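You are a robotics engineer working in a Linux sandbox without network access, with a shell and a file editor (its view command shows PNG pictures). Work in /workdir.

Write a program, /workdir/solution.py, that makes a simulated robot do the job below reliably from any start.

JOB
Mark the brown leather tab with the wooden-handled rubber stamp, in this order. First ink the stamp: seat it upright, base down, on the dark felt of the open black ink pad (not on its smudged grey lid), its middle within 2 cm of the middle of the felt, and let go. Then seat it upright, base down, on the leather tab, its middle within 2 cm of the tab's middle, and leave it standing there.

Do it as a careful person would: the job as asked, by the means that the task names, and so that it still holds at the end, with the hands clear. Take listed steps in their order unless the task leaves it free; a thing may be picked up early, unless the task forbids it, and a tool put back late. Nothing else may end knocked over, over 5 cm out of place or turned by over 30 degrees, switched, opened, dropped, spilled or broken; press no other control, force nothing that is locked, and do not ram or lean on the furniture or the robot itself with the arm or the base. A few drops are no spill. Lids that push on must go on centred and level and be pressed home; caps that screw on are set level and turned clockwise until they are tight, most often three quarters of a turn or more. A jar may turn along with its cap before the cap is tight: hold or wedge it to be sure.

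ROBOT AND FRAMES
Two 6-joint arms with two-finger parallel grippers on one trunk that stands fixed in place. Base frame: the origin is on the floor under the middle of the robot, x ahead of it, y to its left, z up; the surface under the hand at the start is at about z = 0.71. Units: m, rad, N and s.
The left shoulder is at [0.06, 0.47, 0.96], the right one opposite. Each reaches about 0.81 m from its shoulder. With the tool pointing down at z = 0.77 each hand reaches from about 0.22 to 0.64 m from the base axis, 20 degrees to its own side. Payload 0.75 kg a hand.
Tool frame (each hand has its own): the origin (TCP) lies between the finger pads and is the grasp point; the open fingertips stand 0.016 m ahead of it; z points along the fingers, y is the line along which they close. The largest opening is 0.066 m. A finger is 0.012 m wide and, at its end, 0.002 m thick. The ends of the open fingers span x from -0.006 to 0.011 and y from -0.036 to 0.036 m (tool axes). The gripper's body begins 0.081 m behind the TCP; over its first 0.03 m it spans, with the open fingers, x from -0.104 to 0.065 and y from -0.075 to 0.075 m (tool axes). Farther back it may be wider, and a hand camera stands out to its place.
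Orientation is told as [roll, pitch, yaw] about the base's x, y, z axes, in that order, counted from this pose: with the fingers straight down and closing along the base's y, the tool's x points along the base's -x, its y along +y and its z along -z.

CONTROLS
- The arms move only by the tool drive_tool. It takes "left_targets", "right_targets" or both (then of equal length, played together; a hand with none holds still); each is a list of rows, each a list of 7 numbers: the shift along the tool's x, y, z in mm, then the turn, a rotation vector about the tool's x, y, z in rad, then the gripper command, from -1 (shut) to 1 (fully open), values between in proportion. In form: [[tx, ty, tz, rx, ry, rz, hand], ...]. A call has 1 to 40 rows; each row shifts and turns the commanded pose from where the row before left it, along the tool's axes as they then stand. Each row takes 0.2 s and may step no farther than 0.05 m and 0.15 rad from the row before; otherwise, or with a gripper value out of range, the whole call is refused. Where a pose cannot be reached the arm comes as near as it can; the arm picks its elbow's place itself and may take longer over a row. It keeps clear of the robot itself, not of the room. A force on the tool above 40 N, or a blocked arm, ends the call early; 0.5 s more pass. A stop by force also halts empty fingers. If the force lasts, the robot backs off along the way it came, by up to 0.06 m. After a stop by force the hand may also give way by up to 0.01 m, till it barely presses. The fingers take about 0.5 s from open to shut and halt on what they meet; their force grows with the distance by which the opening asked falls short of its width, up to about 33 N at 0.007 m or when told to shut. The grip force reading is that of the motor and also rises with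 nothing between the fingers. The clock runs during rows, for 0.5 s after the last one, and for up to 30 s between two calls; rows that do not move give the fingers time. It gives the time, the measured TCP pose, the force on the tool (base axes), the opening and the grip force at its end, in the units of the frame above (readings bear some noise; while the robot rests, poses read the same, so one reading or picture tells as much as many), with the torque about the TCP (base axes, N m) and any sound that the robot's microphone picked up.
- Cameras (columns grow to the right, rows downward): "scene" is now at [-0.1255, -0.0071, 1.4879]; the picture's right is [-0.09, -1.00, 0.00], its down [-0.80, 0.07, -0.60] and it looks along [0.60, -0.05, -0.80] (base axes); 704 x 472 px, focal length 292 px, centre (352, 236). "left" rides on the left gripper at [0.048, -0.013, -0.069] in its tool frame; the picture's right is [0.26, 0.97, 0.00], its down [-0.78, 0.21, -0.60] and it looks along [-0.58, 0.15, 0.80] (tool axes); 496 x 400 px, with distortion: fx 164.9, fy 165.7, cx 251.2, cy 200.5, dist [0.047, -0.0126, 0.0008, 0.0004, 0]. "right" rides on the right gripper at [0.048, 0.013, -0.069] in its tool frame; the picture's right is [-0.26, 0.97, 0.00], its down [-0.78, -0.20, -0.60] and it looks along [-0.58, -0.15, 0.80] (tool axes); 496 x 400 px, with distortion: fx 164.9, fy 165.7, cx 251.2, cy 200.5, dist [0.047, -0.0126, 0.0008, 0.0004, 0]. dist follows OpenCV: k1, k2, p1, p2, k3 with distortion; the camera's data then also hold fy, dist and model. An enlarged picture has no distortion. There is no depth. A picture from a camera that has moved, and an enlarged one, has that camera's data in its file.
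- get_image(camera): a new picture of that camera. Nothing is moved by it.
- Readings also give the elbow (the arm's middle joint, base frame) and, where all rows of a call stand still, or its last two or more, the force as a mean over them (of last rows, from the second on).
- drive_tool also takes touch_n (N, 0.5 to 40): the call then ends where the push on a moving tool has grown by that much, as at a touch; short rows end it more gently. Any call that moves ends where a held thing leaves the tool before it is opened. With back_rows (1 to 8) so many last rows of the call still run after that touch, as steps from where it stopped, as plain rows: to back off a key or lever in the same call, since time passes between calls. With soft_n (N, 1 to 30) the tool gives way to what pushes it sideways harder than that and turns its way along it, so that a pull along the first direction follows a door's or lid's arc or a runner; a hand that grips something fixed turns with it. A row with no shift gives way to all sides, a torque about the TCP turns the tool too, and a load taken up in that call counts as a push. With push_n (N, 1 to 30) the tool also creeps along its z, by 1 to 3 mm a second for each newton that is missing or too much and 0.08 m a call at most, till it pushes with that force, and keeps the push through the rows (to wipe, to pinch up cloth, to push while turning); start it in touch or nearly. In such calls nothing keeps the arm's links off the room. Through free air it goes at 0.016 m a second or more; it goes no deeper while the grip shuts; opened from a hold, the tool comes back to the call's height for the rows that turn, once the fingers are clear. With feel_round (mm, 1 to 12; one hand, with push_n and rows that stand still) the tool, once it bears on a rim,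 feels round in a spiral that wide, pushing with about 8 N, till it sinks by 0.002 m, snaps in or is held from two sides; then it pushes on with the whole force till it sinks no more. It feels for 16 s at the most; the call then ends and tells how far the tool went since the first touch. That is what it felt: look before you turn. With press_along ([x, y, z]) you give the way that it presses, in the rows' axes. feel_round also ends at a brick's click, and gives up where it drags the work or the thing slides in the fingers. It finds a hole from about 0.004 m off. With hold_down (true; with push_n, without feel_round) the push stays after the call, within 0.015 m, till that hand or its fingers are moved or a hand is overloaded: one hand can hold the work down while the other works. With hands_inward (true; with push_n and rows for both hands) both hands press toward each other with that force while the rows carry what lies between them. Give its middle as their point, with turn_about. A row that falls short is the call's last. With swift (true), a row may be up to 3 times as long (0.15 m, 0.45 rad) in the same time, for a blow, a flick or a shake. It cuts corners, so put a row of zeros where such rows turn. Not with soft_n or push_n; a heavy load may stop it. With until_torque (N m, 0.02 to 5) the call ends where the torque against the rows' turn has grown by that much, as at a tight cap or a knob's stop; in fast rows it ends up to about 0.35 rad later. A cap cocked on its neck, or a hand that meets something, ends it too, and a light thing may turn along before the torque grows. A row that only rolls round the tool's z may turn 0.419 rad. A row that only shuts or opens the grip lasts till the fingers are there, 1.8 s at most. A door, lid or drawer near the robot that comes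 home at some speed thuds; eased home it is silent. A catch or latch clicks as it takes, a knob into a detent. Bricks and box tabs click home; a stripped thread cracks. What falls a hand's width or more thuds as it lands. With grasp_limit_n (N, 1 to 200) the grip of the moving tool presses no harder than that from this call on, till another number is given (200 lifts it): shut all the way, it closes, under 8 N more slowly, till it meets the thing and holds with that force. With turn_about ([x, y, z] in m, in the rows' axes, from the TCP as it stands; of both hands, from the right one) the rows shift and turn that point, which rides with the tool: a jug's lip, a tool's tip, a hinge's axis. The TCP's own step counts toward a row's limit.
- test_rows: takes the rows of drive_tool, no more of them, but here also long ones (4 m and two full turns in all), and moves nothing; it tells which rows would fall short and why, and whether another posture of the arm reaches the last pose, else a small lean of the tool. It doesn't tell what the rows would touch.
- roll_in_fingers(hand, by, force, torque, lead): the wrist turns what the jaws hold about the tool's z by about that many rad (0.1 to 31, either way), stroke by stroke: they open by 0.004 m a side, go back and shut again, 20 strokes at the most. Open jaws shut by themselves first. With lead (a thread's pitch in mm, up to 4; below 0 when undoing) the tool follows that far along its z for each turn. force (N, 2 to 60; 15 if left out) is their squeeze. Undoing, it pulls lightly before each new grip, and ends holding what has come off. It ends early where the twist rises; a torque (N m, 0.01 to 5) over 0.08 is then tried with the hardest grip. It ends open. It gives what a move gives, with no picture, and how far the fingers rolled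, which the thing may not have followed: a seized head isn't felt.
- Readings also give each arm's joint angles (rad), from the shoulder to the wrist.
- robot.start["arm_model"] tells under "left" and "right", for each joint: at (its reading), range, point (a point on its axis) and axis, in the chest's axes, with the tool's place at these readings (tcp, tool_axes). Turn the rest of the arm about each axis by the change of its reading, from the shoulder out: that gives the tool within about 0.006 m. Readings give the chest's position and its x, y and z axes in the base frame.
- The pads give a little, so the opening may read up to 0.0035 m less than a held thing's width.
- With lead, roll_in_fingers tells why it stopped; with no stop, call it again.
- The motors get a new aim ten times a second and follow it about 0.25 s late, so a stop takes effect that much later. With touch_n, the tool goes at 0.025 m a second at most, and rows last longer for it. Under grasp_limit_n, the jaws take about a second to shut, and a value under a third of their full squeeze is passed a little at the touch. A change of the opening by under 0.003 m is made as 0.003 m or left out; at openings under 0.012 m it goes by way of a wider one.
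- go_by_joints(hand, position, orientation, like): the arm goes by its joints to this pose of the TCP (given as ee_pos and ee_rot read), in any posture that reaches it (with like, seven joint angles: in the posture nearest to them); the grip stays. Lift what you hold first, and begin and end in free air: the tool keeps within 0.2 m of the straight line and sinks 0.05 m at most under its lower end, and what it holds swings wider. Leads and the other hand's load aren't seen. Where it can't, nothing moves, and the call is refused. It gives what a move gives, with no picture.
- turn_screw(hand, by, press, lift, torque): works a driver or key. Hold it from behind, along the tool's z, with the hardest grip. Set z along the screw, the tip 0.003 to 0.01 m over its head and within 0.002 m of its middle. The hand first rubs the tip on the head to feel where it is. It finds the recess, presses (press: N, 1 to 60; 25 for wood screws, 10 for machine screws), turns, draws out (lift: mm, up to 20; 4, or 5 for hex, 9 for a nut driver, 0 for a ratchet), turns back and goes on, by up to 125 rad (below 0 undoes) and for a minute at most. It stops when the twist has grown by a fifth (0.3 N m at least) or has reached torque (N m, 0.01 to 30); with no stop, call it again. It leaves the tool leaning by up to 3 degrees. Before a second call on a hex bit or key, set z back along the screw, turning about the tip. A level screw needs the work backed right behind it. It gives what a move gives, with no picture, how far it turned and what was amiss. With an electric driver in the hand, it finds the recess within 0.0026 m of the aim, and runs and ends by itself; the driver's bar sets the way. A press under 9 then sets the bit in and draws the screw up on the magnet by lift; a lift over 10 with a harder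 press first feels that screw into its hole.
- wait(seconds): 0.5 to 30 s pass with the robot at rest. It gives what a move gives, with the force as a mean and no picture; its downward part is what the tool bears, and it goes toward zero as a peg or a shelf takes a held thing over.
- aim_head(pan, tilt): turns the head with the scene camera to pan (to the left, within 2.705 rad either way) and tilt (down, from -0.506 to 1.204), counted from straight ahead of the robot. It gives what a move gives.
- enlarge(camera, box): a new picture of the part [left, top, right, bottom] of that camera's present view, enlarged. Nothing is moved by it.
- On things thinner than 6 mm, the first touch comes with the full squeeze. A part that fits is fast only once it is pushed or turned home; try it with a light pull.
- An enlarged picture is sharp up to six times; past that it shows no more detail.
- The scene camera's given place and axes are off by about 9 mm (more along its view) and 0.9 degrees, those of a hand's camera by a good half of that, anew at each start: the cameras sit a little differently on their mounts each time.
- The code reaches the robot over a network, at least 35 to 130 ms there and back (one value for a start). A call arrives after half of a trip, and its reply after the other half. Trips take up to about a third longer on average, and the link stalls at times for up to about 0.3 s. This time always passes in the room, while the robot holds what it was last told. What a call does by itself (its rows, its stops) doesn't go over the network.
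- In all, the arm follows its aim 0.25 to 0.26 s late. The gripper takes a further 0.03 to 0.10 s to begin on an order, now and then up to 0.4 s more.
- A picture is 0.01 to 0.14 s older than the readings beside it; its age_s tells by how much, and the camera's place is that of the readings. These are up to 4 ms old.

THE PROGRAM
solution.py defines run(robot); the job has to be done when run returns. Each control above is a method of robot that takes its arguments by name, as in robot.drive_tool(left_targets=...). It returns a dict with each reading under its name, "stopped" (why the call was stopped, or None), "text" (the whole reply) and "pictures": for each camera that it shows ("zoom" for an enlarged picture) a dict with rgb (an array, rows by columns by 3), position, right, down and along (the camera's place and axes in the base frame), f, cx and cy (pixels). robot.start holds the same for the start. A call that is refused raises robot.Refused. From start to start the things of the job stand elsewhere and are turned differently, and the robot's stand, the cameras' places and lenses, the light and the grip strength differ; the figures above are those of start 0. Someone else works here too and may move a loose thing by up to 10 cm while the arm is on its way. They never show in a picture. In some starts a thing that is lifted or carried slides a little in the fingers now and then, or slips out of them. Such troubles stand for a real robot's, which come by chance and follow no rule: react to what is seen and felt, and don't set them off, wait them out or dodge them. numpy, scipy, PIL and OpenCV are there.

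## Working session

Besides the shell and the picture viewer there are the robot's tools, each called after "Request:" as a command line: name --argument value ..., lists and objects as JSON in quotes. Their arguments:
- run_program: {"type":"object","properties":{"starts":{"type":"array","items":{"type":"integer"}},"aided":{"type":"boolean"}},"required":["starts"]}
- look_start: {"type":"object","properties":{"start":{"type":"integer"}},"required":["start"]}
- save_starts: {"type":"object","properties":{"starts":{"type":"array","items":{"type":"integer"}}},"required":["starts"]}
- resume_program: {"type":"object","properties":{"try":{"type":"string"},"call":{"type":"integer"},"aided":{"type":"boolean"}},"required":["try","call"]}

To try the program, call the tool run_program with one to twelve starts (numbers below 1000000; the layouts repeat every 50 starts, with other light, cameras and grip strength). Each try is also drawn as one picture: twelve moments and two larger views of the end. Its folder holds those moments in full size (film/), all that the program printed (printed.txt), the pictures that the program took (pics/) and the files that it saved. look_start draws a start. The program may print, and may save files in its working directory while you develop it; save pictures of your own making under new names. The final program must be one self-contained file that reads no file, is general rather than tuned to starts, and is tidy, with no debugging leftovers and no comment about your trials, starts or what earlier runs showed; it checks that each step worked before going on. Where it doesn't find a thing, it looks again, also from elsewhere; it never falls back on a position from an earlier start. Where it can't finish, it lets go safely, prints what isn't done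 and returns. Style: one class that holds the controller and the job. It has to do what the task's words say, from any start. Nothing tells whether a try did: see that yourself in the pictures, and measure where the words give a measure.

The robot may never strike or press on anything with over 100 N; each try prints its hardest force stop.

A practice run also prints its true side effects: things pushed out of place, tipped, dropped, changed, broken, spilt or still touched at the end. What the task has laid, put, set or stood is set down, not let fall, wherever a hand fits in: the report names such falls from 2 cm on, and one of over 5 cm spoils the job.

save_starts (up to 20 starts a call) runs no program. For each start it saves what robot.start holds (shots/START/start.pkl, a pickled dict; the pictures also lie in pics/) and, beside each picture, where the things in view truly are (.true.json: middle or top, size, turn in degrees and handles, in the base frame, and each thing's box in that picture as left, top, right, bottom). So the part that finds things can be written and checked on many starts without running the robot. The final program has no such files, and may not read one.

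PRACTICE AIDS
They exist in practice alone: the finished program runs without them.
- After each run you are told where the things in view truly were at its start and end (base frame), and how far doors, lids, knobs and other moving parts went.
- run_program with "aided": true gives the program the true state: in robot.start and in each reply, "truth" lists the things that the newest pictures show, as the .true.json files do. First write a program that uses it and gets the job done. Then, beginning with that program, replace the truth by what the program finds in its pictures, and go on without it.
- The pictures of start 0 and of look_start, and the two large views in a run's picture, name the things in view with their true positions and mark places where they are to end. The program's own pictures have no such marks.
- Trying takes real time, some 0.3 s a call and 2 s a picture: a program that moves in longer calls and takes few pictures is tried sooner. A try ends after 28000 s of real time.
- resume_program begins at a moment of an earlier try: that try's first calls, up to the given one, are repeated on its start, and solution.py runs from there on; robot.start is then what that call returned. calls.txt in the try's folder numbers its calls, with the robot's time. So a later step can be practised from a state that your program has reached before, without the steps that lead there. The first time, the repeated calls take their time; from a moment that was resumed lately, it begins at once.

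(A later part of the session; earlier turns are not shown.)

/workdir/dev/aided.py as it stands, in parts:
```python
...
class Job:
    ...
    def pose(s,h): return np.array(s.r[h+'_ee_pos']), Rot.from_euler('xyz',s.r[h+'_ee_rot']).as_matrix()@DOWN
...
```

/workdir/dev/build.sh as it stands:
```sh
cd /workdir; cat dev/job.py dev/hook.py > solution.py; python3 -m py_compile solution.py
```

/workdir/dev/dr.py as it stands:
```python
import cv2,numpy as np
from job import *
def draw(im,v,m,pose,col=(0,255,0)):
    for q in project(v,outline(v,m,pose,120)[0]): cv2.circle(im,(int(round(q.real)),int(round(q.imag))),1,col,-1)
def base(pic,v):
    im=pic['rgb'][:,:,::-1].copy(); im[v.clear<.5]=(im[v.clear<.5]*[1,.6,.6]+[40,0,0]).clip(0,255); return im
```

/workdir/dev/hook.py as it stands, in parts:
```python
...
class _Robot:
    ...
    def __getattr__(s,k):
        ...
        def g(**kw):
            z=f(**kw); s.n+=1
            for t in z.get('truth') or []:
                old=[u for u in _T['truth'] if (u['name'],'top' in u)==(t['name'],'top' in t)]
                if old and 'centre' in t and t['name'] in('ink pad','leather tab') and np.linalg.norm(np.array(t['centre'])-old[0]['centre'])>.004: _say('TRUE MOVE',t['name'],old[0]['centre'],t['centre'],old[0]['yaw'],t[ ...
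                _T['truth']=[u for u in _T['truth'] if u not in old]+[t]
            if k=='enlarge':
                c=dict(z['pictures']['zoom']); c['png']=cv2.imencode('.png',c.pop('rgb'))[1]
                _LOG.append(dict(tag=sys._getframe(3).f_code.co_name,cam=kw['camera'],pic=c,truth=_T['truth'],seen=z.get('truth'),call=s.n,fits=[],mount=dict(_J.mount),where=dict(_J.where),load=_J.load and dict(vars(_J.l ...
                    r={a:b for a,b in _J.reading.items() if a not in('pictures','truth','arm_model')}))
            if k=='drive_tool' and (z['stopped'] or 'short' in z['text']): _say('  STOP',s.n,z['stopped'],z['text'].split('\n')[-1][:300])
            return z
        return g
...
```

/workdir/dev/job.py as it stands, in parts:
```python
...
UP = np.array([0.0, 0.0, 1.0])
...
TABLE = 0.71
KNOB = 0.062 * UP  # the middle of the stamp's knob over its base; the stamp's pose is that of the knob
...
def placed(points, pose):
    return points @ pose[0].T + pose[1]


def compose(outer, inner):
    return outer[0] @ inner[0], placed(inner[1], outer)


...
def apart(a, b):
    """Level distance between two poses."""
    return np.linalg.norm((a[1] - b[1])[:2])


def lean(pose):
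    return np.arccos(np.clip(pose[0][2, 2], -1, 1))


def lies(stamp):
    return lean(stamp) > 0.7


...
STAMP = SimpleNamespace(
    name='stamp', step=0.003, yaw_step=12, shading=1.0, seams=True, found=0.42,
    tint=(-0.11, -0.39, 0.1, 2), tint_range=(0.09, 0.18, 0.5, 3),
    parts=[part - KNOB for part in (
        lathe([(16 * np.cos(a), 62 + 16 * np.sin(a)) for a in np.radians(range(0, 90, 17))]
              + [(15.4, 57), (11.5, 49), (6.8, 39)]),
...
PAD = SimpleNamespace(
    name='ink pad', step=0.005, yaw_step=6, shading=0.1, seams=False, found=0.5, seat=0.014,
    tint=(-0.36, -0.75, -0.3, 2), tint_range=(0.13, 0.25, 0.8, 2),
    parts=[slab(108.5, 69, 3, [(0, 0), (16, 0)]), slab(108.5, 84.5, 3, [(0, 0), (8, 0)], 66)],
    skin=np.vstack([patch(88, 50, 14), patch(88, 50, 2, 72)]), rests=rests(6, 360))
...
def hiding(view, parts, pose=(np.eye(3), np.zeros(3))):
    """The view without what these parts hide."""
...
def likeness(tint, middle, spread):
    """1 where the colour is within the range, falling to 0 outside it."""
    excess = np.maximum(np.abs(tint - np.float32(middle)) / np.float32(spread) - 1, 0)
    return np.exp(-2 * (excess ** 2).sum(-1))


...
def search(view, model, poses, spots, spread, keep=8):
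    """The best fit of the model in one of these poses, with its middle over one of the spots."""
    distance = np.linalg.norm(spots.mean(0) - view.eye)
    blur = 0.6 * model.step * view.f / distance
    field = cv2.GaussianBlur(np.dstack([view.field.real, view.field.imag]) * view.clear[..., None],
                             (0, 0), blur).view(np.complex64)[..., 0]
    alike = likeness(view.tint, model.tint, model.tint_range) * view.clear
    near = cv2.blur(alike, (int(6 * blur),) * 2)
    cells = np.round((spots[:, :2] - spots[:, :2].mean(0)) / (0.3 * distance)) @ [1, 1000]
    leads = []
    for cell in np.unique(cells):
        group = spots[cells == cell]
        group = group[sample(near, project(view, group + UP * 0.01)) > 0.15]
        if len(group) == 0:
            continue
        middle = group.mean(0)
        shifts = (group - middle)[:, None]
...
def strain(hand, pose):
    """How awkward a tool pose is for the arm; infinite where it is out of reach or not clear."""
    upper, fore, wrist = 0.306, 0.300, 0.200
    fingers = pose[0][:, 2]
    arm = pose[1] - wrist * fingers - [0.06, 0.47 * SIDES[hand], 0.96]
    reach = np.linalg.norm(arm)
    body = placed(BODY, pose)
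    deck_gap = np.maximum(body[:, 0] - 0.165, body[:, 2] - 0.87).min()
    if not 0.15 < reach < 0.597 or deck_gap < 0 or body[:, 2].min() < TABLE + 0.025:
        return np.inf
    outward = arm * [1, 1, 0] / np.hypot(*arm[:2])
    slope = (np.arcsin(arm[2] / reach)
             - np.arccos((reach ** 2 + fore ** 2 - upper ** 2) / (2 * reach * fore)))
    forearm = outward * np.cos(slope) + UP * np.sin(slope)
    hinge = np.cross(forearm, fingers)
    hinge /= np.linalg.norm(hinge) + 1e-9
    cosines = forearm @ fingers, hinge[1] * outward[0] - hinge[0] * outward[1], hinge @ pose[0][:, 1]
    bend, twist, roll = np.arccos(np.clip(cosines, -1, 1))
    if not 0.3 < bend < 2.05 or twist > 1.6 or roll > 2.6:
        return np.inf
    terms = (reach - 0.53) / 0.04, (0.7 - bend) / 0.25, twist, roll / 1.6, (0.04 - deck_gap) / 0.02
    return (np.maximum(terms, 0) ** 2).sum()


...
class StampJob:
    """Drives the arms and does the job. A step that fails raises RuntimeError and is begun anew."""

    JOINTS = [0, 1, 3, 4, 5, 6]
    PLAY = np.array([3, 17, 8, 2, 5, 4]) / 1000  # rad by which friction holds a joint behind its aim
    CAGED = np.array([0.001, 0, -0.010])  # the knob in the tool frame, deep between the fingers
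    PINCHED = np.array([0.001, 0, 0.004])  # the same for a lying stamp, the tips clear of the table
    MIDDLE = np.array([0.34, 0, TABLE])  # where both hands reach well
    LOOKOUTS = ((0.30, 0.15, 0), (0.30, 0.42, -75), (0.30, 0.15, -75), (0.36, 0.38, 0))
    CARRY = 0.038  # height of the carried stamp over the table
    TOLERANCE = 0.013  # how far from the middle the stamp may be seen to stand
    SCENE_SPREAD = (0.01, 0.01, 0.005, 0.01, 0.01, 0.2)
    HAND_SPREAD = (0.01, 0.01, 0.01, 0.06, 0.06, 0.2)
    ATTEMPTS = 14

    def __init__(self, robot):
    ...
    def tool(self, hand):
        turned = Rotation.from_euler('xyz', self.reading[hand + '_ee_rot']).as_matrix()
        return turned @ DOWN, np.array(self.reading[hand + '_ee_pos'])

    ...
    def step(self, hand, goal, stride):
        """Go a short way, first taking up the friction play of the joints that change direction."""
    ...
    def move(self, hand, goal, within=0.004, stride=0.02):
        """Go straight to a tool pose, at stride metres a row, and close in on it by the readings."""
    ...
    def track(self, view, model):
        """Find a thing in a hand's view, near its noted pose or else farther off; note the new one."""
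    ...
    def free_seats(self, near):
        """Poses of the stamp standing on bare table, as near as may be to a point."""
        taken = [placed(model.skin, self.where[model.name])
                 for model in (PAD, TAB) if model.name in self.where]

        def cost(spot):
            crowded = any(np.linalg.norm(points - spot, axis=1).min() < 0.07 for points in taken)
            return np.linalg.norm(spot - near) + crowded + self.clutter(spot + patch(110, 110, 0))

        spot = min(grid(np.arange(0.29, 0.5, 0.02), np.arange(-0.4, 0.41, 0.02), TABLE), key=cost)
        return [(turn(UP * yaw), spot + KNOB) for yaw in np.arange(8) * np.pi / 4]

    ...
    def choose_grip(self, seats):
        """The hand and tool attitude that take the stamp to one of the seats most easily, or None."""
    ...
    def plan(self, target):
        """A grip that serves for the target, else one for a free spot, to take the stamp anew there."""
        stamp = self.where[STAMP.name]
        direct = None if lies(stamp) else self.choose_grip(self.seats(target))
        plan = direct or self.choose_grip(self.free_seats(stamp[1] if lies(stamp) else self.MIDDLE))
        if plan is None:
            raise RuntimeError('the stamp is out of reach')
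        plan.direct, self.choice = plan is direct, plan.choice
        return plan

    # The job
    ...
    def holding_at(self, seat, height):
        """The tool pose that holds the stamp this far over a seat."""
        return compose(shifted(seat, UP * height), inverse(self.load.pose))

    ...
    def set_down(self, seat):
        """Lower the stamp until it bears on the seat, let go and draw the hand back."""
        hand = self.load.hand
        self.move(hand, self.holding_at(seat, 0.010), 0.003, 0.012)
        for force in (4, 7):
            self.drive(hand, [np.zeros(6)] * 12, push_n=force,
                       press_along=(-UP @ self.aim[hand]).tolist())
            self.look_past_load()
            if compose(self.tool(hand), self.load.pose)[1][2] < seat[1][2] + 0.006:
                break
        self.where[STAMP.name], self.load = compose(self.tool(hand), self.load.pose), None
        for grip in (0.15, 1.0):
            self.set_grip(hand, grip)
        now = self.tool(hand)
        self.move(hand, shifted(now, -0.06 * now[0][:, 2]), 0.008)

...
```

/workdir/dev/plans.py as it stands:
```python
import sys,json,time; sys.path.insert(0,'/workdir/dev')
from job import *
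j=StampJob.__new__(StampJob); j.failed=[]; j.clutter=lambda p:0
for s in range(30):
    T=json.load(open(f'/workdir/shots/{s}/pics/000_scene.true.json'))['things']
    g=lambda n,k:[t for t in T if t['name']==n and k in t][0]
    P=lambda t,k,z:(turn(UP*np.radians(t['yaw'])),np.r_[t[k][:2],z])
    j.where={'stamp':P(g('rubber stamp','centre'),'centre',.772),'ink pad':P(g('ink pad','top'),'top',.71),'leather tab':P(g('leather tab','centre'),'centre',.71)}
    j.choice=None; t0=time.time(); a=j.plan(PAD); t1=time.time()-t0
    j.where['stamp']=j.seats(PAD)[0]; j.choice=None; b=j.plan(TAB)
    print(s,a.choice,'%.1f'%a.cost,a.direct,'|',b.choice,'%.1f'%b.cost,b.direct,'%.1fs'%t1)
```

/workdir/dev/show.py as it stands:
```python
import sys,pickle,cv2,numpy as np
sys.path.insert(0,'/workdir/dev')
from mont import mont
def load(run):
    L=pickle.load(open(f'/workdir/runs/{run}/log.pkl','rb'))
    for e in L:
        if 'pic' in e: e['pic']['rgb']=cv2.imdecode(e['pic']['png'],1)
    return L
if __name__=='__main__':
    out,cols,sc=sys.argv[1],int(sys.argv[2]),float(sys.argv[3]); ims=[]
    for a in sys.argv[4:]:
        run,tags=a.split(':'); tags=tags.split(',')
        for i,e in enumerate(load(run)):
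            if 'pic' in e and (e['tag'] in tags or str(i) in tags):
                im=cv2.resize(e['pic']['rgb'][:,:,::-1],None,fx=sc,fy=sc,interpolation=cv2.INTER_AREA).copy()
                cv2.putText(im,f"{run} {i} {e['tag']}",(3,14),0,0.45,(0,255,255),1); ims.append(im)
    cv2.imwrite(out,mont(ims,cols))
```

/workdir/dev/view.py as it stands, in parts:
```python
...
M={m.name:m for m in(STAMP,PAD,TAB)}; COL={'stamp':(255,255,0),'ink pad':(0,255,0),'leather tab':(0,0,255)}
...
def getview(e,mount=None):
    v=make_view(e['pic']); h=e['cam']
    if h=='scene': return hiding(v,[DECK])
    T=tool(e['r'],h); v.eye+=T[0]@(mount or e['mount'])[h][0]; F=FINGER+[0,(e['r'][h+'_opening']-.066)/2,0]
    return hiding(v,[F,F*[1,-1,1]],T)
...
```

```bash
cd /workdir; sed -n '/plan.*t 119.7/,/RESULT/p' runs/010_start5/trace.txt | cut -c1-140 | tail -n +6; echo ---;  sed -n '/plan.*t 84.5/,/RESULT/p' runs/010_start9/trace.txt | cut -c1-140 | tail -n +6; echo ---; sed -n '/plan.*t 24.9/,/RESULT/p' runs/010_start13/trace.txt | head -0;  grep -B14 "RESULT ink" runs/010_start13/trace.txt | cut -c1-140; OMP_NUM_THREADS=1 python3 dev/view.py 3 1 010_start10:11-13
```

```text
  move home_in l 4 calls, off [-0.2  0.4  1.3] call 79
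    pic 21 stamp 9 0.69 v1.0 [474. 215. 771.] err [1. 1. 0.] yaw 0 lean 1/0 0.5s
  move lift l 2 calls, off [ 2.3 -0.6  0.4] call 83
    pic 22 held 0.66 v0.8 [  1.3  -0.2 -10.2] open 0.0253 23.8 foot 0.748 0.749 err [2. 3. 0.] yaw 0 lean 3/1 Fz -8.4
  move bring_over l 4 calls, off [ 2.2  0.2 -0.3] call 88
    pic 23 held 0.71 v0.8 [  1.3  -0.2 -10.2] open 0.0253 24.0 foot 0.753 0.751 err [-0.  2.  1.] yaw -0 lean 1/4 Fz 3.6
    pic 23 ink pad 9 0.33 v0.7 [501. -40. 708.] err [ -6. -11.  -2.] yaw 1 lean 6/None 0.2s
    pic 23 ink pad 183 0.37 v0.6 [ 520. -104.  713.] err [ 13. -75.   3.] yaw 89 lean 2/None 3.4s
  move bring_over l 2 calls, off [-2.  -0.7 -0. ] call 91
    pic 24 held 0.69 v0.8 [  1.3  -0.2 -10.2] open 0.0253 24.2 foot 0.753 0.751 err [-0.  3.  1.] yaw -1 lean 1/4 Fz -7.6
    pic 24 ink pad 9 0.62 v0.5 [507. -32. 709.] err [ 0. -3. -1.] yaw -1 lean 1/None 0.1s
    pic 24 ink pad 183 0.62 v0.5 [508. -31. 709.] err [ 1. -2. -1.] yaw -1 lean 1/None 1.5s
  move bring_over l 2 calls, off [ 0.8 -1.5 -0.2] call 94
    pic 25 held 0.75 v0.8 [  1.3  -0.2 -10.2] open 0.0253 23.8 foot 0.738 0.736 err [-1.  3.  1.] yaw -1 lean 1/3 Fz 3.0
  move set_down l 1 calls, off [-0.  -1.3 -0.2] call 96
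    pic 26 held 0.74 v0.8 [  1.3  -0.2 -10.2] open 0.0253 24.3 foot 0.724 0.724 err [0. 2. 1.] yaw -0 lean 3/1 Fz 9.5
  move set_down l 2 calls, off [-3.8 -0.  -5.3] call 102
    pic 27 stamp 9 0.75 v1.0 [513. -37. 788.] err [0. 2. 3.] yaw -0 lean 1/0 0.2s
    pic 28 ink pad 60 0.72 v0.7 [509. -26. 712.] err [2. 3. 2.] yaw -1 lean 0/None 1.8s
    pic 29 ink pad 60 0.81 v1.0 [505. -27. 716.] err [-2.  2.  6.] yaw -1 lean 0/None 1.3s
    pic 28 stamp 75 0.74 v1.0 [510. -38. 789.] err [-3.  1.  4.] yaw 0 lean 0/0 4.5s
    pic 29 stamp 75 0.76 v1.0 [510. -38. 789.] err [-3.  1.  4.] yaw 0 lean 0/0 3.0s
    pic 29 leather tab 15 0.93 v1.0 [ 515. -219.  714.] err [-5.  1.  5.] yaw 0 lean 0/0 0.2s
RESULT ink pad True TRUE off [  6. -10.] yaw -1 tilt 0 seen [12] t 164.4 mount {'l': (array([-8.3, -3. , 11.2]), 0.93), 'r': (array([0., 0.,
---
  move lift l 1 calls, off [-1.8  0.2 -1. ] call 57
    pic 15 held 0.58 v0.8 [  1.5  -0.  -10.4] open 0.0252 33.1 foot 0.747 0.746 err [5. 1. 2.] yaw -5 lean 3/0 Fz -8.4
  move bring_over l 4 calls, off [-1.4  1.6  0.3] call 62
    pic 16 held 0.72 v0.8 [  1.5  -0.  -10.4] open 0.0252 32.8 foot 0.750 0.752 err [ 2.  4. -3.] yaw -5 lean 1/3 Fz 1.9
    pic 16 ink pad 9 0.39 v0.8 [411. -73. 696.] err [  9.  -4. -14.] yaw -3 lean 5/None 0.3s
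    pic 16 ink pad 183 0.39 v0.7 [ 465. -114.  703.] err [ 63. -45.  -7.] yaw 85 lean 1/None 1.9s
  move bring_over l 1 calls, off [ 0.6 -0.1 -4.8] call 64
    pic 17 held 0.72 v0.8 [  1.5  -0.  -10.4] open 0.0252 32.6 foot 0.745 0.748 err [ 1.  3. -3.] yaw -5 lean 1/4 Fz -5.6
    pic 17 ink pad 9 0.74 v0.6 [403. -58. 708.] err [ 1. 11. -2.] yaw -4 lean 4/None 0.1s
  move bring_over l 1 calls, off [0.7 1.1 3.3] call 66
    pic 18 held 0.75 v0.8 [  1.5  -0.  -10.4] open 0.0252 32.8 foot 0.741 0.744 err [ 2.  3. -2.] yaw -5 lean 4/1 Fz 1.8
  move set_down l 4 calls, off [-0.4 -0.2 -1.2] call 71
    pic 19 held 0.74 v0.8 [  1.5  -0.  -10.4] open 0.0252 32.8 foot 0.725 0.728 err [ 1.  3. -3.] yaw -5 lean 3/2 Fz 3.6
  move set_down l 1 calls, off [ 1.   0.9 -6.6] call 76
    pic 20 stamp 9 0.74 v1.0 [414. -68. 783.] err [ 3.  6. -2.] yaw -4 lean 4/0 0.2s
    pic 22 ink pad 60 0.80 v1.0 [410. -69. 712.] err [ 8. -0.  2.] yaw 0 lean 0/None 1.4s
    pic 21 stamp 75 0.76 v0.9 [418. -74. 786.] err [ 7. -0.  1.] yaw -1 lean 0/0 9.6s
    pic 22 stamp 75 0.81 v1.0 [418. -74. 786.] err [ 7. -0.  1.] yaw -0 lean 0/0 6.1s
    pic 22 leather tab 15 0.91 v1.0 [ 303. -240.  713.] err [7. 0. 4.] yaw 0 lean 0/0 0.4s
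RESULT ink pad True TRUE off [ 9. -5.] yaw 0 tilt 0 seen [10] t 120.8 mount {'l': (array([ 3.4, -3.6, -6. ]), 0.86), 'r': (array([0., 0., 0.
---
    pic 13 ink pad 9 0.47 v0.8 [ 451. -170.  692.] err [  6. -17. -18.] yaw 0 lean 1/None 0.3s
    pic 13 ink pad 183 0.50 v0.5 [ 518. -177.  707.] err [ 73. -24.  -3.] yaw -89 lean 1/None 2.3s
  move bring_over r 1 calls, off [-1.3 -0.1 -0.5] call 61
    pic 14 held 0.76 v0.6 [  0.3   0.5 -13.9] open 0.0236 27.1 foot 0.741 0.743 err [ 1. -1. -1.] yaw -1 lean 0/1 Fz -6.6
    pic 14 ink pad 9 0.79 v0.6 [ 444. -153.  712.] err [-1.  0.  2.] yaw -0 lean 1/None 0.1s
  move bring_over r 2 calls, off [-0.3 -1.   0.4] call 64
    pic 15 held 0.78 v0.6 [  0.3   0.5 -13.9] open 0.0236 27.2 foot 0.742 0.743 err [ 0. -1. -1.] yaw -1 lean 1/2 Fz -5.6
  move set_down r 1 calls, off [-0.8  0.6  1. ] call 66
    pic 16 held 0.79 v0.6 [  0.3   0.5 -13.9] open 0.0236 26.5 foot 0.722 0.724 err [ 1. -1. -1.] yaw -1 lean 2/0 Fz 9.0
  move set_down r 1 calls, off [ 0.3 -0.6 -3.7] call 71
    pic 17 stamp 9 0.76 v1.0 [ 442. -150.  785.] err [-1. -1.  0.] yaw -1 lean 0/0 0.2s
    pic 19 ink pad 60 0.85 v1.0 [ 455. -149.  704.] err [10.  4. -6.] yaw 0 lean 0/None 1.7s
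    pic 19 stamp 75 0.75 v1.0 [ 445. -145.  786.] err [2. 4. 1.] yaw -1 lean 0/0 8.7s
    pic 19 leather tab 15 0.92 v1.0 [ 394. -357.  707.] err [ 5.  5. -2.] yaw 0 lean 0/0 0.5s
RESULT ink pad True TRUE off [-2.  4.] yaw 2 tilt 0 seen [11] t 112.4 mount {'l': (array([-3. ,  2. , -1.6]), 0.83), 'r': (array([-0.3,  0.5
```

View /workdir/dev/m1.png

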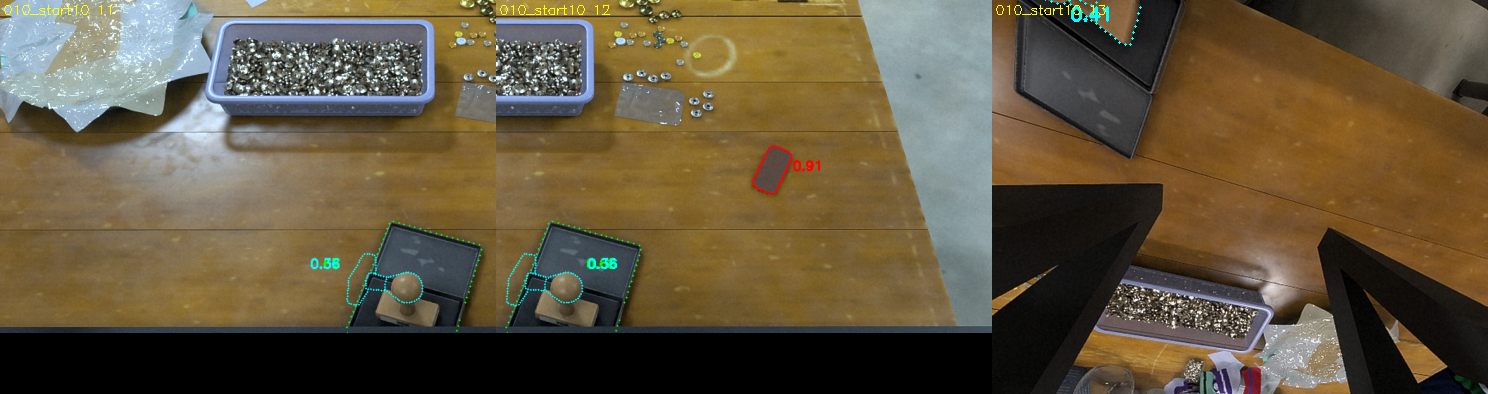

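```bash
cd /workdir; OMP_NUM_THREADS=1 python3 dev/view.py 3 1 010_start5:23-25 010_start9:16-18 010_start13:13-15
```

```text
(no output)
```

View /workdir/dev/m1.png

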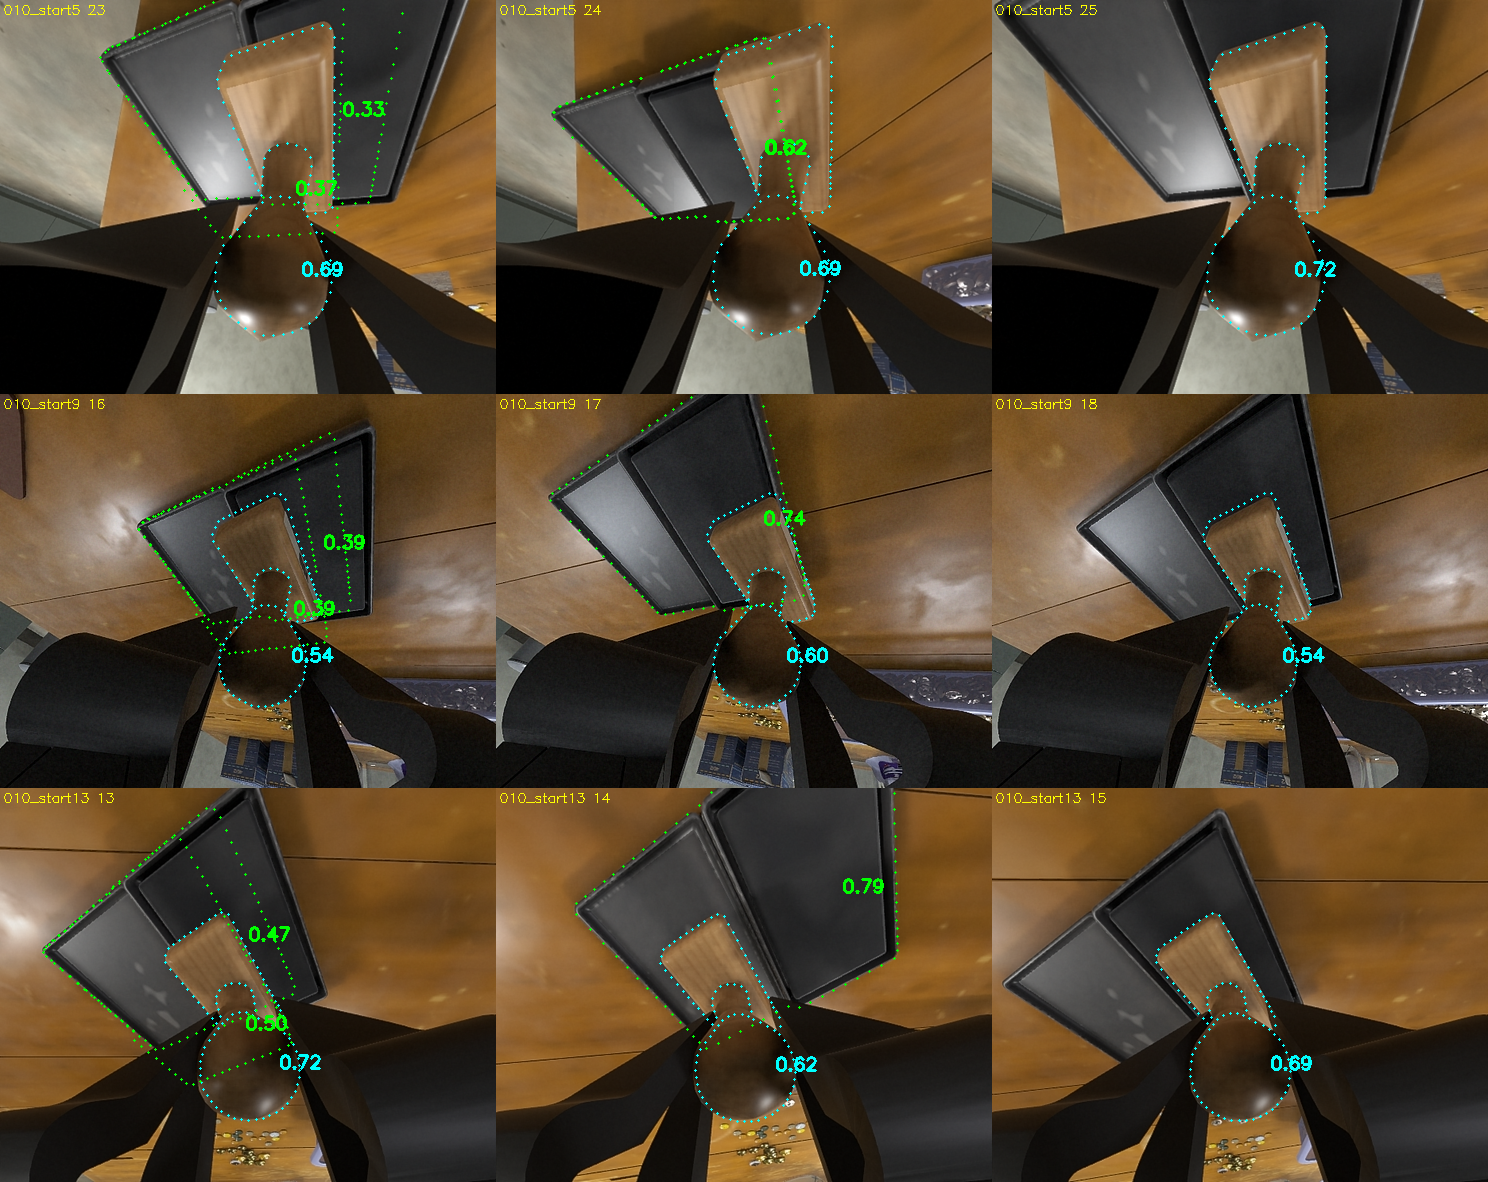

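```bash
cd /workdir; python3 - <<'E'
s=open('dev/job.py').read()
a='''    alike = likeness(view.tint, model.tint, model.tint_range) * view.clear
    near = cv2.blur(alike, (int(6 * blur),) * 2)
'''
b='''    alike = likeness(view.tint, model.tint, model.tint_range) * view.clear
    near = cv2.blur(alike + 1 - view.clear, (int(6 * blur),) * 2)
'''
assert a in s
s=s.replace(a,b); open('dev/job.py','w').write(s)
E
cat > dev/drift.py <<'E'
import sys,glob,os; sys.path.insert(0,'/workdir/dev')
from view import *
np.set_printoptions(suppress=True,linewidth=200)
for run in sys.argv[1:]:
    L=load(run)
    for i,e in enumerate(L):
        if e['tag']=='look' or True:
            if i and L[i-1]['load'] and not e['load'] and e['cam']!='scene':
                p=L[i-1]; h=p['cam']; P=compose(tool(p['r'],h),p['load']['pose'])
                n=min(('ink pad','leather tab'),key=lambda n:apart(p['where'][n],P) if n in p['where'] else 9)
                W=p['where'][n]; q=L[i-2]; Q=compose(tool(q['r'],h),q['load']['pose'])
                S=[f for f in e['fits'] if f[0]=='stamp'][0][1]
                T=e['truth']; a=[t for t in T if t['name']=='rubber stamp'][0]; b=[t for t in T if t['name'].endswith(n) and 'top' in t][0]
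                base=lambda X:placed(-KNOB,X)
                f=lambda v:(v[:2]*1000).round()
                print(run[4:],i,n[:3],h[0],'above',f(base(Q)-W[1]),'down',f(base(P)-W[1]),'after',f(base(S)-W[1]),'true',f(np.array(a['centre'])-b['top']),'tgt z %.0f lean %.0f'%(W[1][2]*1000,np.degrees(lean(W))))
E
OMP_NUM_THREADS=1 python3 dev/drift.py $(cd runs; ls -d 010_* 008_*)
```

```text
start1 9 ink l above [-3. -0.] down [-1. -2.] after [-0. -2.] true [1. 0.] tgt z 714 lean 3
start1 20 lea r above [ 7. -3.] down [-1. -1.] after [ 1. -9.] true [ 0. -7.] tgt z 711 lean 1
start6 9 ink r above [-1. -2.] down [1. 3.] after [0. 4.] true [0. 2.] tgt z 713 lean 2
start6 19 lea r above [1. 1.] down [1. 1.] after [-1.  2.] true [0. 2.] tgt z 711 lean 3
start7 10 ink l above [-6.  2.] down [ 6. -7.] after [ 2. -8.] true [ 2. -6.] tgt z 712 lean 4
start7 20 lea r above [-3. -1.] down [4. 0.] after [-2.  3.] true [1. 3.] tgt z 711 lean 2
start8 70 ink l above [-4.  9.] down [ 0. -5.] after [ 4. -0.] true [ 0. -2.] tgt z 706 lean 5
start8 81 lea r above [1. 3.] down [ 1. -0.] after [1. 2.] true [2. 2.] tgt z 709 lean 2
start10 10 ink l above [1. 1.] down [ 0. -1.] after [-2. -1.] true [-1. -1.] tgt z 712 lean 1
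start10 27 lea r above [-2. -0.] down [5. 1.] after [10. -1.] true [5. 1.] tgt z 711 lean 1
start13 17 ink r above [ 0. -1.] down [1. 2.] after [-1.  3.] true [-2.  4.] tgt z 712 lean 1
start13 27 lea r above [0. 1.] down [0. 0.] after [1. 2.] true [1. 2.] tgt z 712 lean 1
start18 16 ink r above [-1. -0.] down [5. 4.] after [ 2. -0.] true [3. 1.] tgt z 708 lean 0
start18 26 lea r above [ 0. -0.] down [6. 3.] after [5. 1.] true [6. 1.] tgt z 710 lean 3
start2 10 ink l above [2. 1.] down [ 2. -2.] after [ 3. -2.] true [ 4. -3.] tgt z 713 lean 0
start2 30 lea r above [ 7. -1.] down [-1.  0.] after [-3. -1.] true [-3.  1.] tgt z 710 lean 2
start3 12 ink r above [-0.  3.] down [2. 2.] after [-0. -0.] true [1. 0.] tgt z 710 lean 2
start3 23 lea r above [ 2. -1.] down [4. 3.] after [ 2. -1.] true [ 2. -1.] tgt z 711 lean 3
start4 12 ink l above [-5.  5.] down [ 4. -4.] after [-2. -6.] true [ 1. -2.] tgt z 711 lean 0
start4 22 lea r above [3. 4.] down [ 1. -0.] after [-0.  2.] true [0. 2.] tgt z 713 lean 1
start5 27 ink l above [-1. -1.] down [ 6. -7.] after [ 6. -6.] true [  6. -10.] tgt z 710 lean 1
start5 38 lea r above [1. 2.] down [4. 1.] after [2. 1.] true [2. 1.] tgt z 710 lean 2
start9 20 ink l above [-3.  0.] down [ 4. -9.] after [ 9. -5.] true [ 9. -5.] tgt z 709 lean 4
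start9 30 lea r above [ 4. -1.] down [2. 0.] after [ 6. -1.] true [ 3. -2.] tgt z 709 lean 2
```

```bash
cd /workdir; python3 - <<'E'
s=open('dev/job.py').read()
def rep(a,b,n=1):
    global s
    assert s.count(a)==n,(a,s.count(a))
    s=s.replace(a,b)
rep('''        self.move(hand, self.holding_at(seat, 0.010), 0.003, 0.012)
        for force''','''        self.move(hand, self.holding_at(seat, 0.010), 0.003, 0.012)
        self.step(hand, self.holding_at(seat, 0), 0.005)
        for force''')
rep('''    terms = (reach - 0.53) / 0.04, (0.7 - bend) / 0.25, twist, roll / 1.6, (0.04 - deck_gap) / 0.02
    return (np.maximum(terms, 0) ** 2).sum()
''','''    terms = ((reach - 0.53) / 0.04, (0.7 - bend) / 0.25, twist, roll / 1.6, (0.04 - deck_gap) / 0.02,
             (reach - 0.565) / 0.009, (0.02 - deck_gap) / 0.006)
    return (np.maximum(terms, 0) ** 2).sum()
''')
rep("0.15 < reach < 0.597","0.15 < reach < 0.602")
rep('''        plan = direct or self.choose_grip(self.free_seats(stamp[1] if lies(stamp) else self.MIDDLE))
        if plan is None:
            raise RuntimeError('the stamp is out of reach')
''','''        plan = direct
        if direct is None or (direct.cost > 18 and target is PAD and apart(stamp, self.MIDDLE) > 0.12):
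            plan = self.choose_grip(self.free_seats(stamp if lies(stamp) else self.MIDDLE)) or direct
        if plan is None:
            raise RuntimeError('the stamp is out of reach')
''')
rep("    MIDDLE = np.array([0.34, 0, TABLE])  # where both hands reach well","    MIDDLE = np.eye(3), np.array([0.34, 0, TABLE])  # where both hands reach well")
rep("as near as may be to a point.","as near as may be to a given pose.")
rep("np.linalg.norm(spot - near) + crowded","np.hypot(*(spot - near[1])[:2]) + crowded")
open('dev/job.py','w').write(s)
h=open('dev/hook.py').read()
h=h.replace("z['text'].split('\\n')[-1][:300])","[l[:260] for l in z['text'].split('\\n') if 'short' in l][:1])")
open('dev/hook.py','w').write(h)
E
OMP_NUM_THREADS=1 python3 dev/plans.py | awk '{printf "%s;  ", $0; if (NR%2==0) print ""}' | sed 's/True//g; s/[0-9.]*s;/;/g'
cat > dev/replay.py <<'E'
import sys,glob,os,time; sys.path.insert(0,'/workdir/dev')
from view import *
import job
np.set_printoptions(suppress=True,linewidth=200)
rec=[]
_s=job.search
def srch(*a,**k):
    f=_s(*a,**k); rec.append(f); return f
job.search=srch
for run in sys.argv[1:]:
    L=load(run); out=[]
    for i,e in enumerate(L):
        ns=[f[0] for f in e['fits'] if f[0]!='stamp']
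        if not e['load'] or not ns: continue
        m=M[ns[0]]; h=e['cam']; P=[f for f in e['fits'] if f[0]=='stamp'][0][1]
        v=hiding(getview(e),STAMP.parts,P); j=StampJob.__new__(StampJob); j.where=dict(e['where']); rec.clear()
        ok=j.track(v,m); b=[t for t in e['truth'] if t['name'].endswith(m.name) and 'top' in t][0]
        d=(j.where[m.name][1]+UP*m.seat-b['top'])*1000
        out.append('%d%s %s%s %.0f'%(i,m.name[0],'/'.join('%.2f'%f.score for f in rec),'' if ok else ' LOST',np.linalg.norm(d)))
    print(run[4:],' | '.join(out))
E
OMP_NUM_THREADS=1 python3 dev/replay.py $(cd runs; ls -d 010_* 008_*)
```

```text
0 ('right', 60, 0) 7.6  | ('right', 75, 0) 1.8  ;  1 ('left', -120, 32) 10.5  | ('right', 75, 0) 1.3  ;  
2 ('left', -15, 8) 2.1  | ('left', -90, 32) 11.1  ;  3 ('right', 75, 40) 13.2  | ('right', 15, 0) 0.5  ;  
4 ('left', -15, 0) 0.9  | ('right', 30, 8) 1.3  ;  5 ('left', -105, 32) 10.6  | ('right', 30, 24) 4.1  ;  
6 ('right', 75, 24) 7.3  | ('right', 60, 0) 3.5  ;  7 ('left', -60, 8) 1.0  | ('right', 15, 8) 1.3  ;  
8 ('left', -30, 8) 0.3  | ('right', 45, 0) 0.2  ;  9 ('left', 30, 24) 7.2  | ('right', 75, 0) 1.0  ;  
10 ('left', -120, 16) 7.5  | ('right', 135, 16) 8.5  ;  11 ('left', 15, 24) 4.4  | ('right', 45, 16) 3.9  ;  
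12 ('left', 15, 24) 8.1  | ('right', 30, 0) 0.2  ;  13 ('left', -45, 8) 0.4 False | ('right', -15, 0) 1.6  ;  
14 ('left', -135, 16) 8.0  | ('right', 135, 16) 9.1  ;  15 ('left', -120, 24) 7.5  | ('right', 60, 0) 0.9  ;  
16 ('left', 30, 40) 15.3  | ('right', 45, 24) 6.2  ;  17 ('left', -60, 0) 0.6  | ('right', 60, 16) 2.7  ;  
18 ('left', -45, 0) 0.6 False | ('right', 45, 32) 7.7  ;  19 ('left', -30, 0) 1.6  | ('right', 45, 8) 1.6  ;  
20 ('left', -60, 0) 10.3  | ('right', 75, 8) 1.6  ;  21 ('left', -30, 8) 0.8  | ('right', 30, 0) 0.6  ;  
22 ('right', 105, 16) 3.2  | ('right', 45, 8) 4.4  ;  23 ('left', 30, 24) 6.9  | ('right', 90, 16) 3.4  ;  
24 ('right', 60, 16) 1.2  | ('right', 60, 8) 0.4  ;  25 ('left', -60, 8) 1.6  | ('right', 15, 8) 2.3  ;  
26 ('left', -135, 32) 14.2  | ('right', 15, 8) 4.5  ;  27 ('left', -45, 0) 0.1  | ('right', 30, 8) 1.7  ;  
28 ('left', -30, 8) 2.1  | ('right', 45, 40) 15.4  ;  29 ('left', -150, 32) 14.6  | ('left', -135, 24) 7.4  ;  
start1 6i 0.79 10 | 17l 0.77 14
start6 6i 0.88 5 | 16l 0.90 4
start7 7i 0.73 13 | 17l 0.93 7
start8 7i 0.48/0.48 14 | 17i 0.45/0.47 12 | 27i 0.49/0.50 13 | 37i 0.48/0.51 14 | 46i 0.47/0.49 13 | 56i 0.48/0.48 14 | 66i 0.62/0.61 10 | 67i 0.78 17 | 77l 0.93 7 | 78l 0.92 7
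start10 7i 0.75 3 | 23l 0.91 5 | 24l 0.91 3 | 25l 0.32/0.32 7
start13 13i 0.88 2 | 14i 0.79 2 | 24l 0.90 2
start18 13i 0.66 4 | 14i 0.28/0.44 LOST 4 | 23l 0.93 2
start2 6i 0.80 6 | 7i 0.79 6 | 17l 0.88 8 | 27l 0.93 8
start3 7i 0.75 8 | 8i 0.56/0.56 10 | 9i 0.80 5 | 20l 0.93 7
start4 7i 0.81 9 | 8i 0.54/0.53 7 | 9i 0.77 11 | 19l 0.90 7
start5 23i 0.69 5 | 24i 0.62/0.62 3 | 35l 0.91 4
start9 7i 0.87 11 | 16i 0.75 12 | 17i 0.74 12 | 27l 0.82 5
```

```bash
cd /workdir; sh dev/build.sh; cat > dev/ev.py <<'E'
import sys,pickle,numpy as np
for run in sys.argv[1:]:
    L=pickle.load(open(f'/workdir/runs/{run}/log.pkl','rb')); last=None; out=[]
    for i,e in enumerate(L):
        t=[t for t in e['seen'] or [] if t['name']=='rubber stamp']
        if e['load']: last=None; 
        elif t:
            c=np.array(t[0]['centre'])
            if last is not None and np.linalg.norm(c-last)>.003: out.append(f'stamp moved pic {i} {((c-last)*1000).round()}')
            last=c
        if i and e['load'] and L[i-1]['load']:
            h=e['load']['hand']; a,b=e['r'][h+'_opening'],L[i-1]['r'][h+'_opening']
            if abs(a-b)>.0006: out.append(f'opening pic {i} {b}->{a}')
    if out: print(run,out)
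E
python3 dev/ev.py $(cd runs; ls -d 010_* 008_* 007_*); ls runs/010_start5; head -c 600 runs/010_start5/printed.txt
```

```text
010_start13 ['opening pic 13 0.0255->0.0236']
010_start18 ['opening pic 23 0.0253->0.0235']
010_start3 ['opening pic 21 0.0258->0.0248']
calls.txt
film
film.png
log.pkl
pics
printed.txt
solution.py
trace.txt
Beginning the step anew: the ink pad is out of reach with this grip.
Beginning the step anew: the ink pad is out of reach with this grip.
The stamp stands on the ink pad.
The stamp stands on the leather tab.
```

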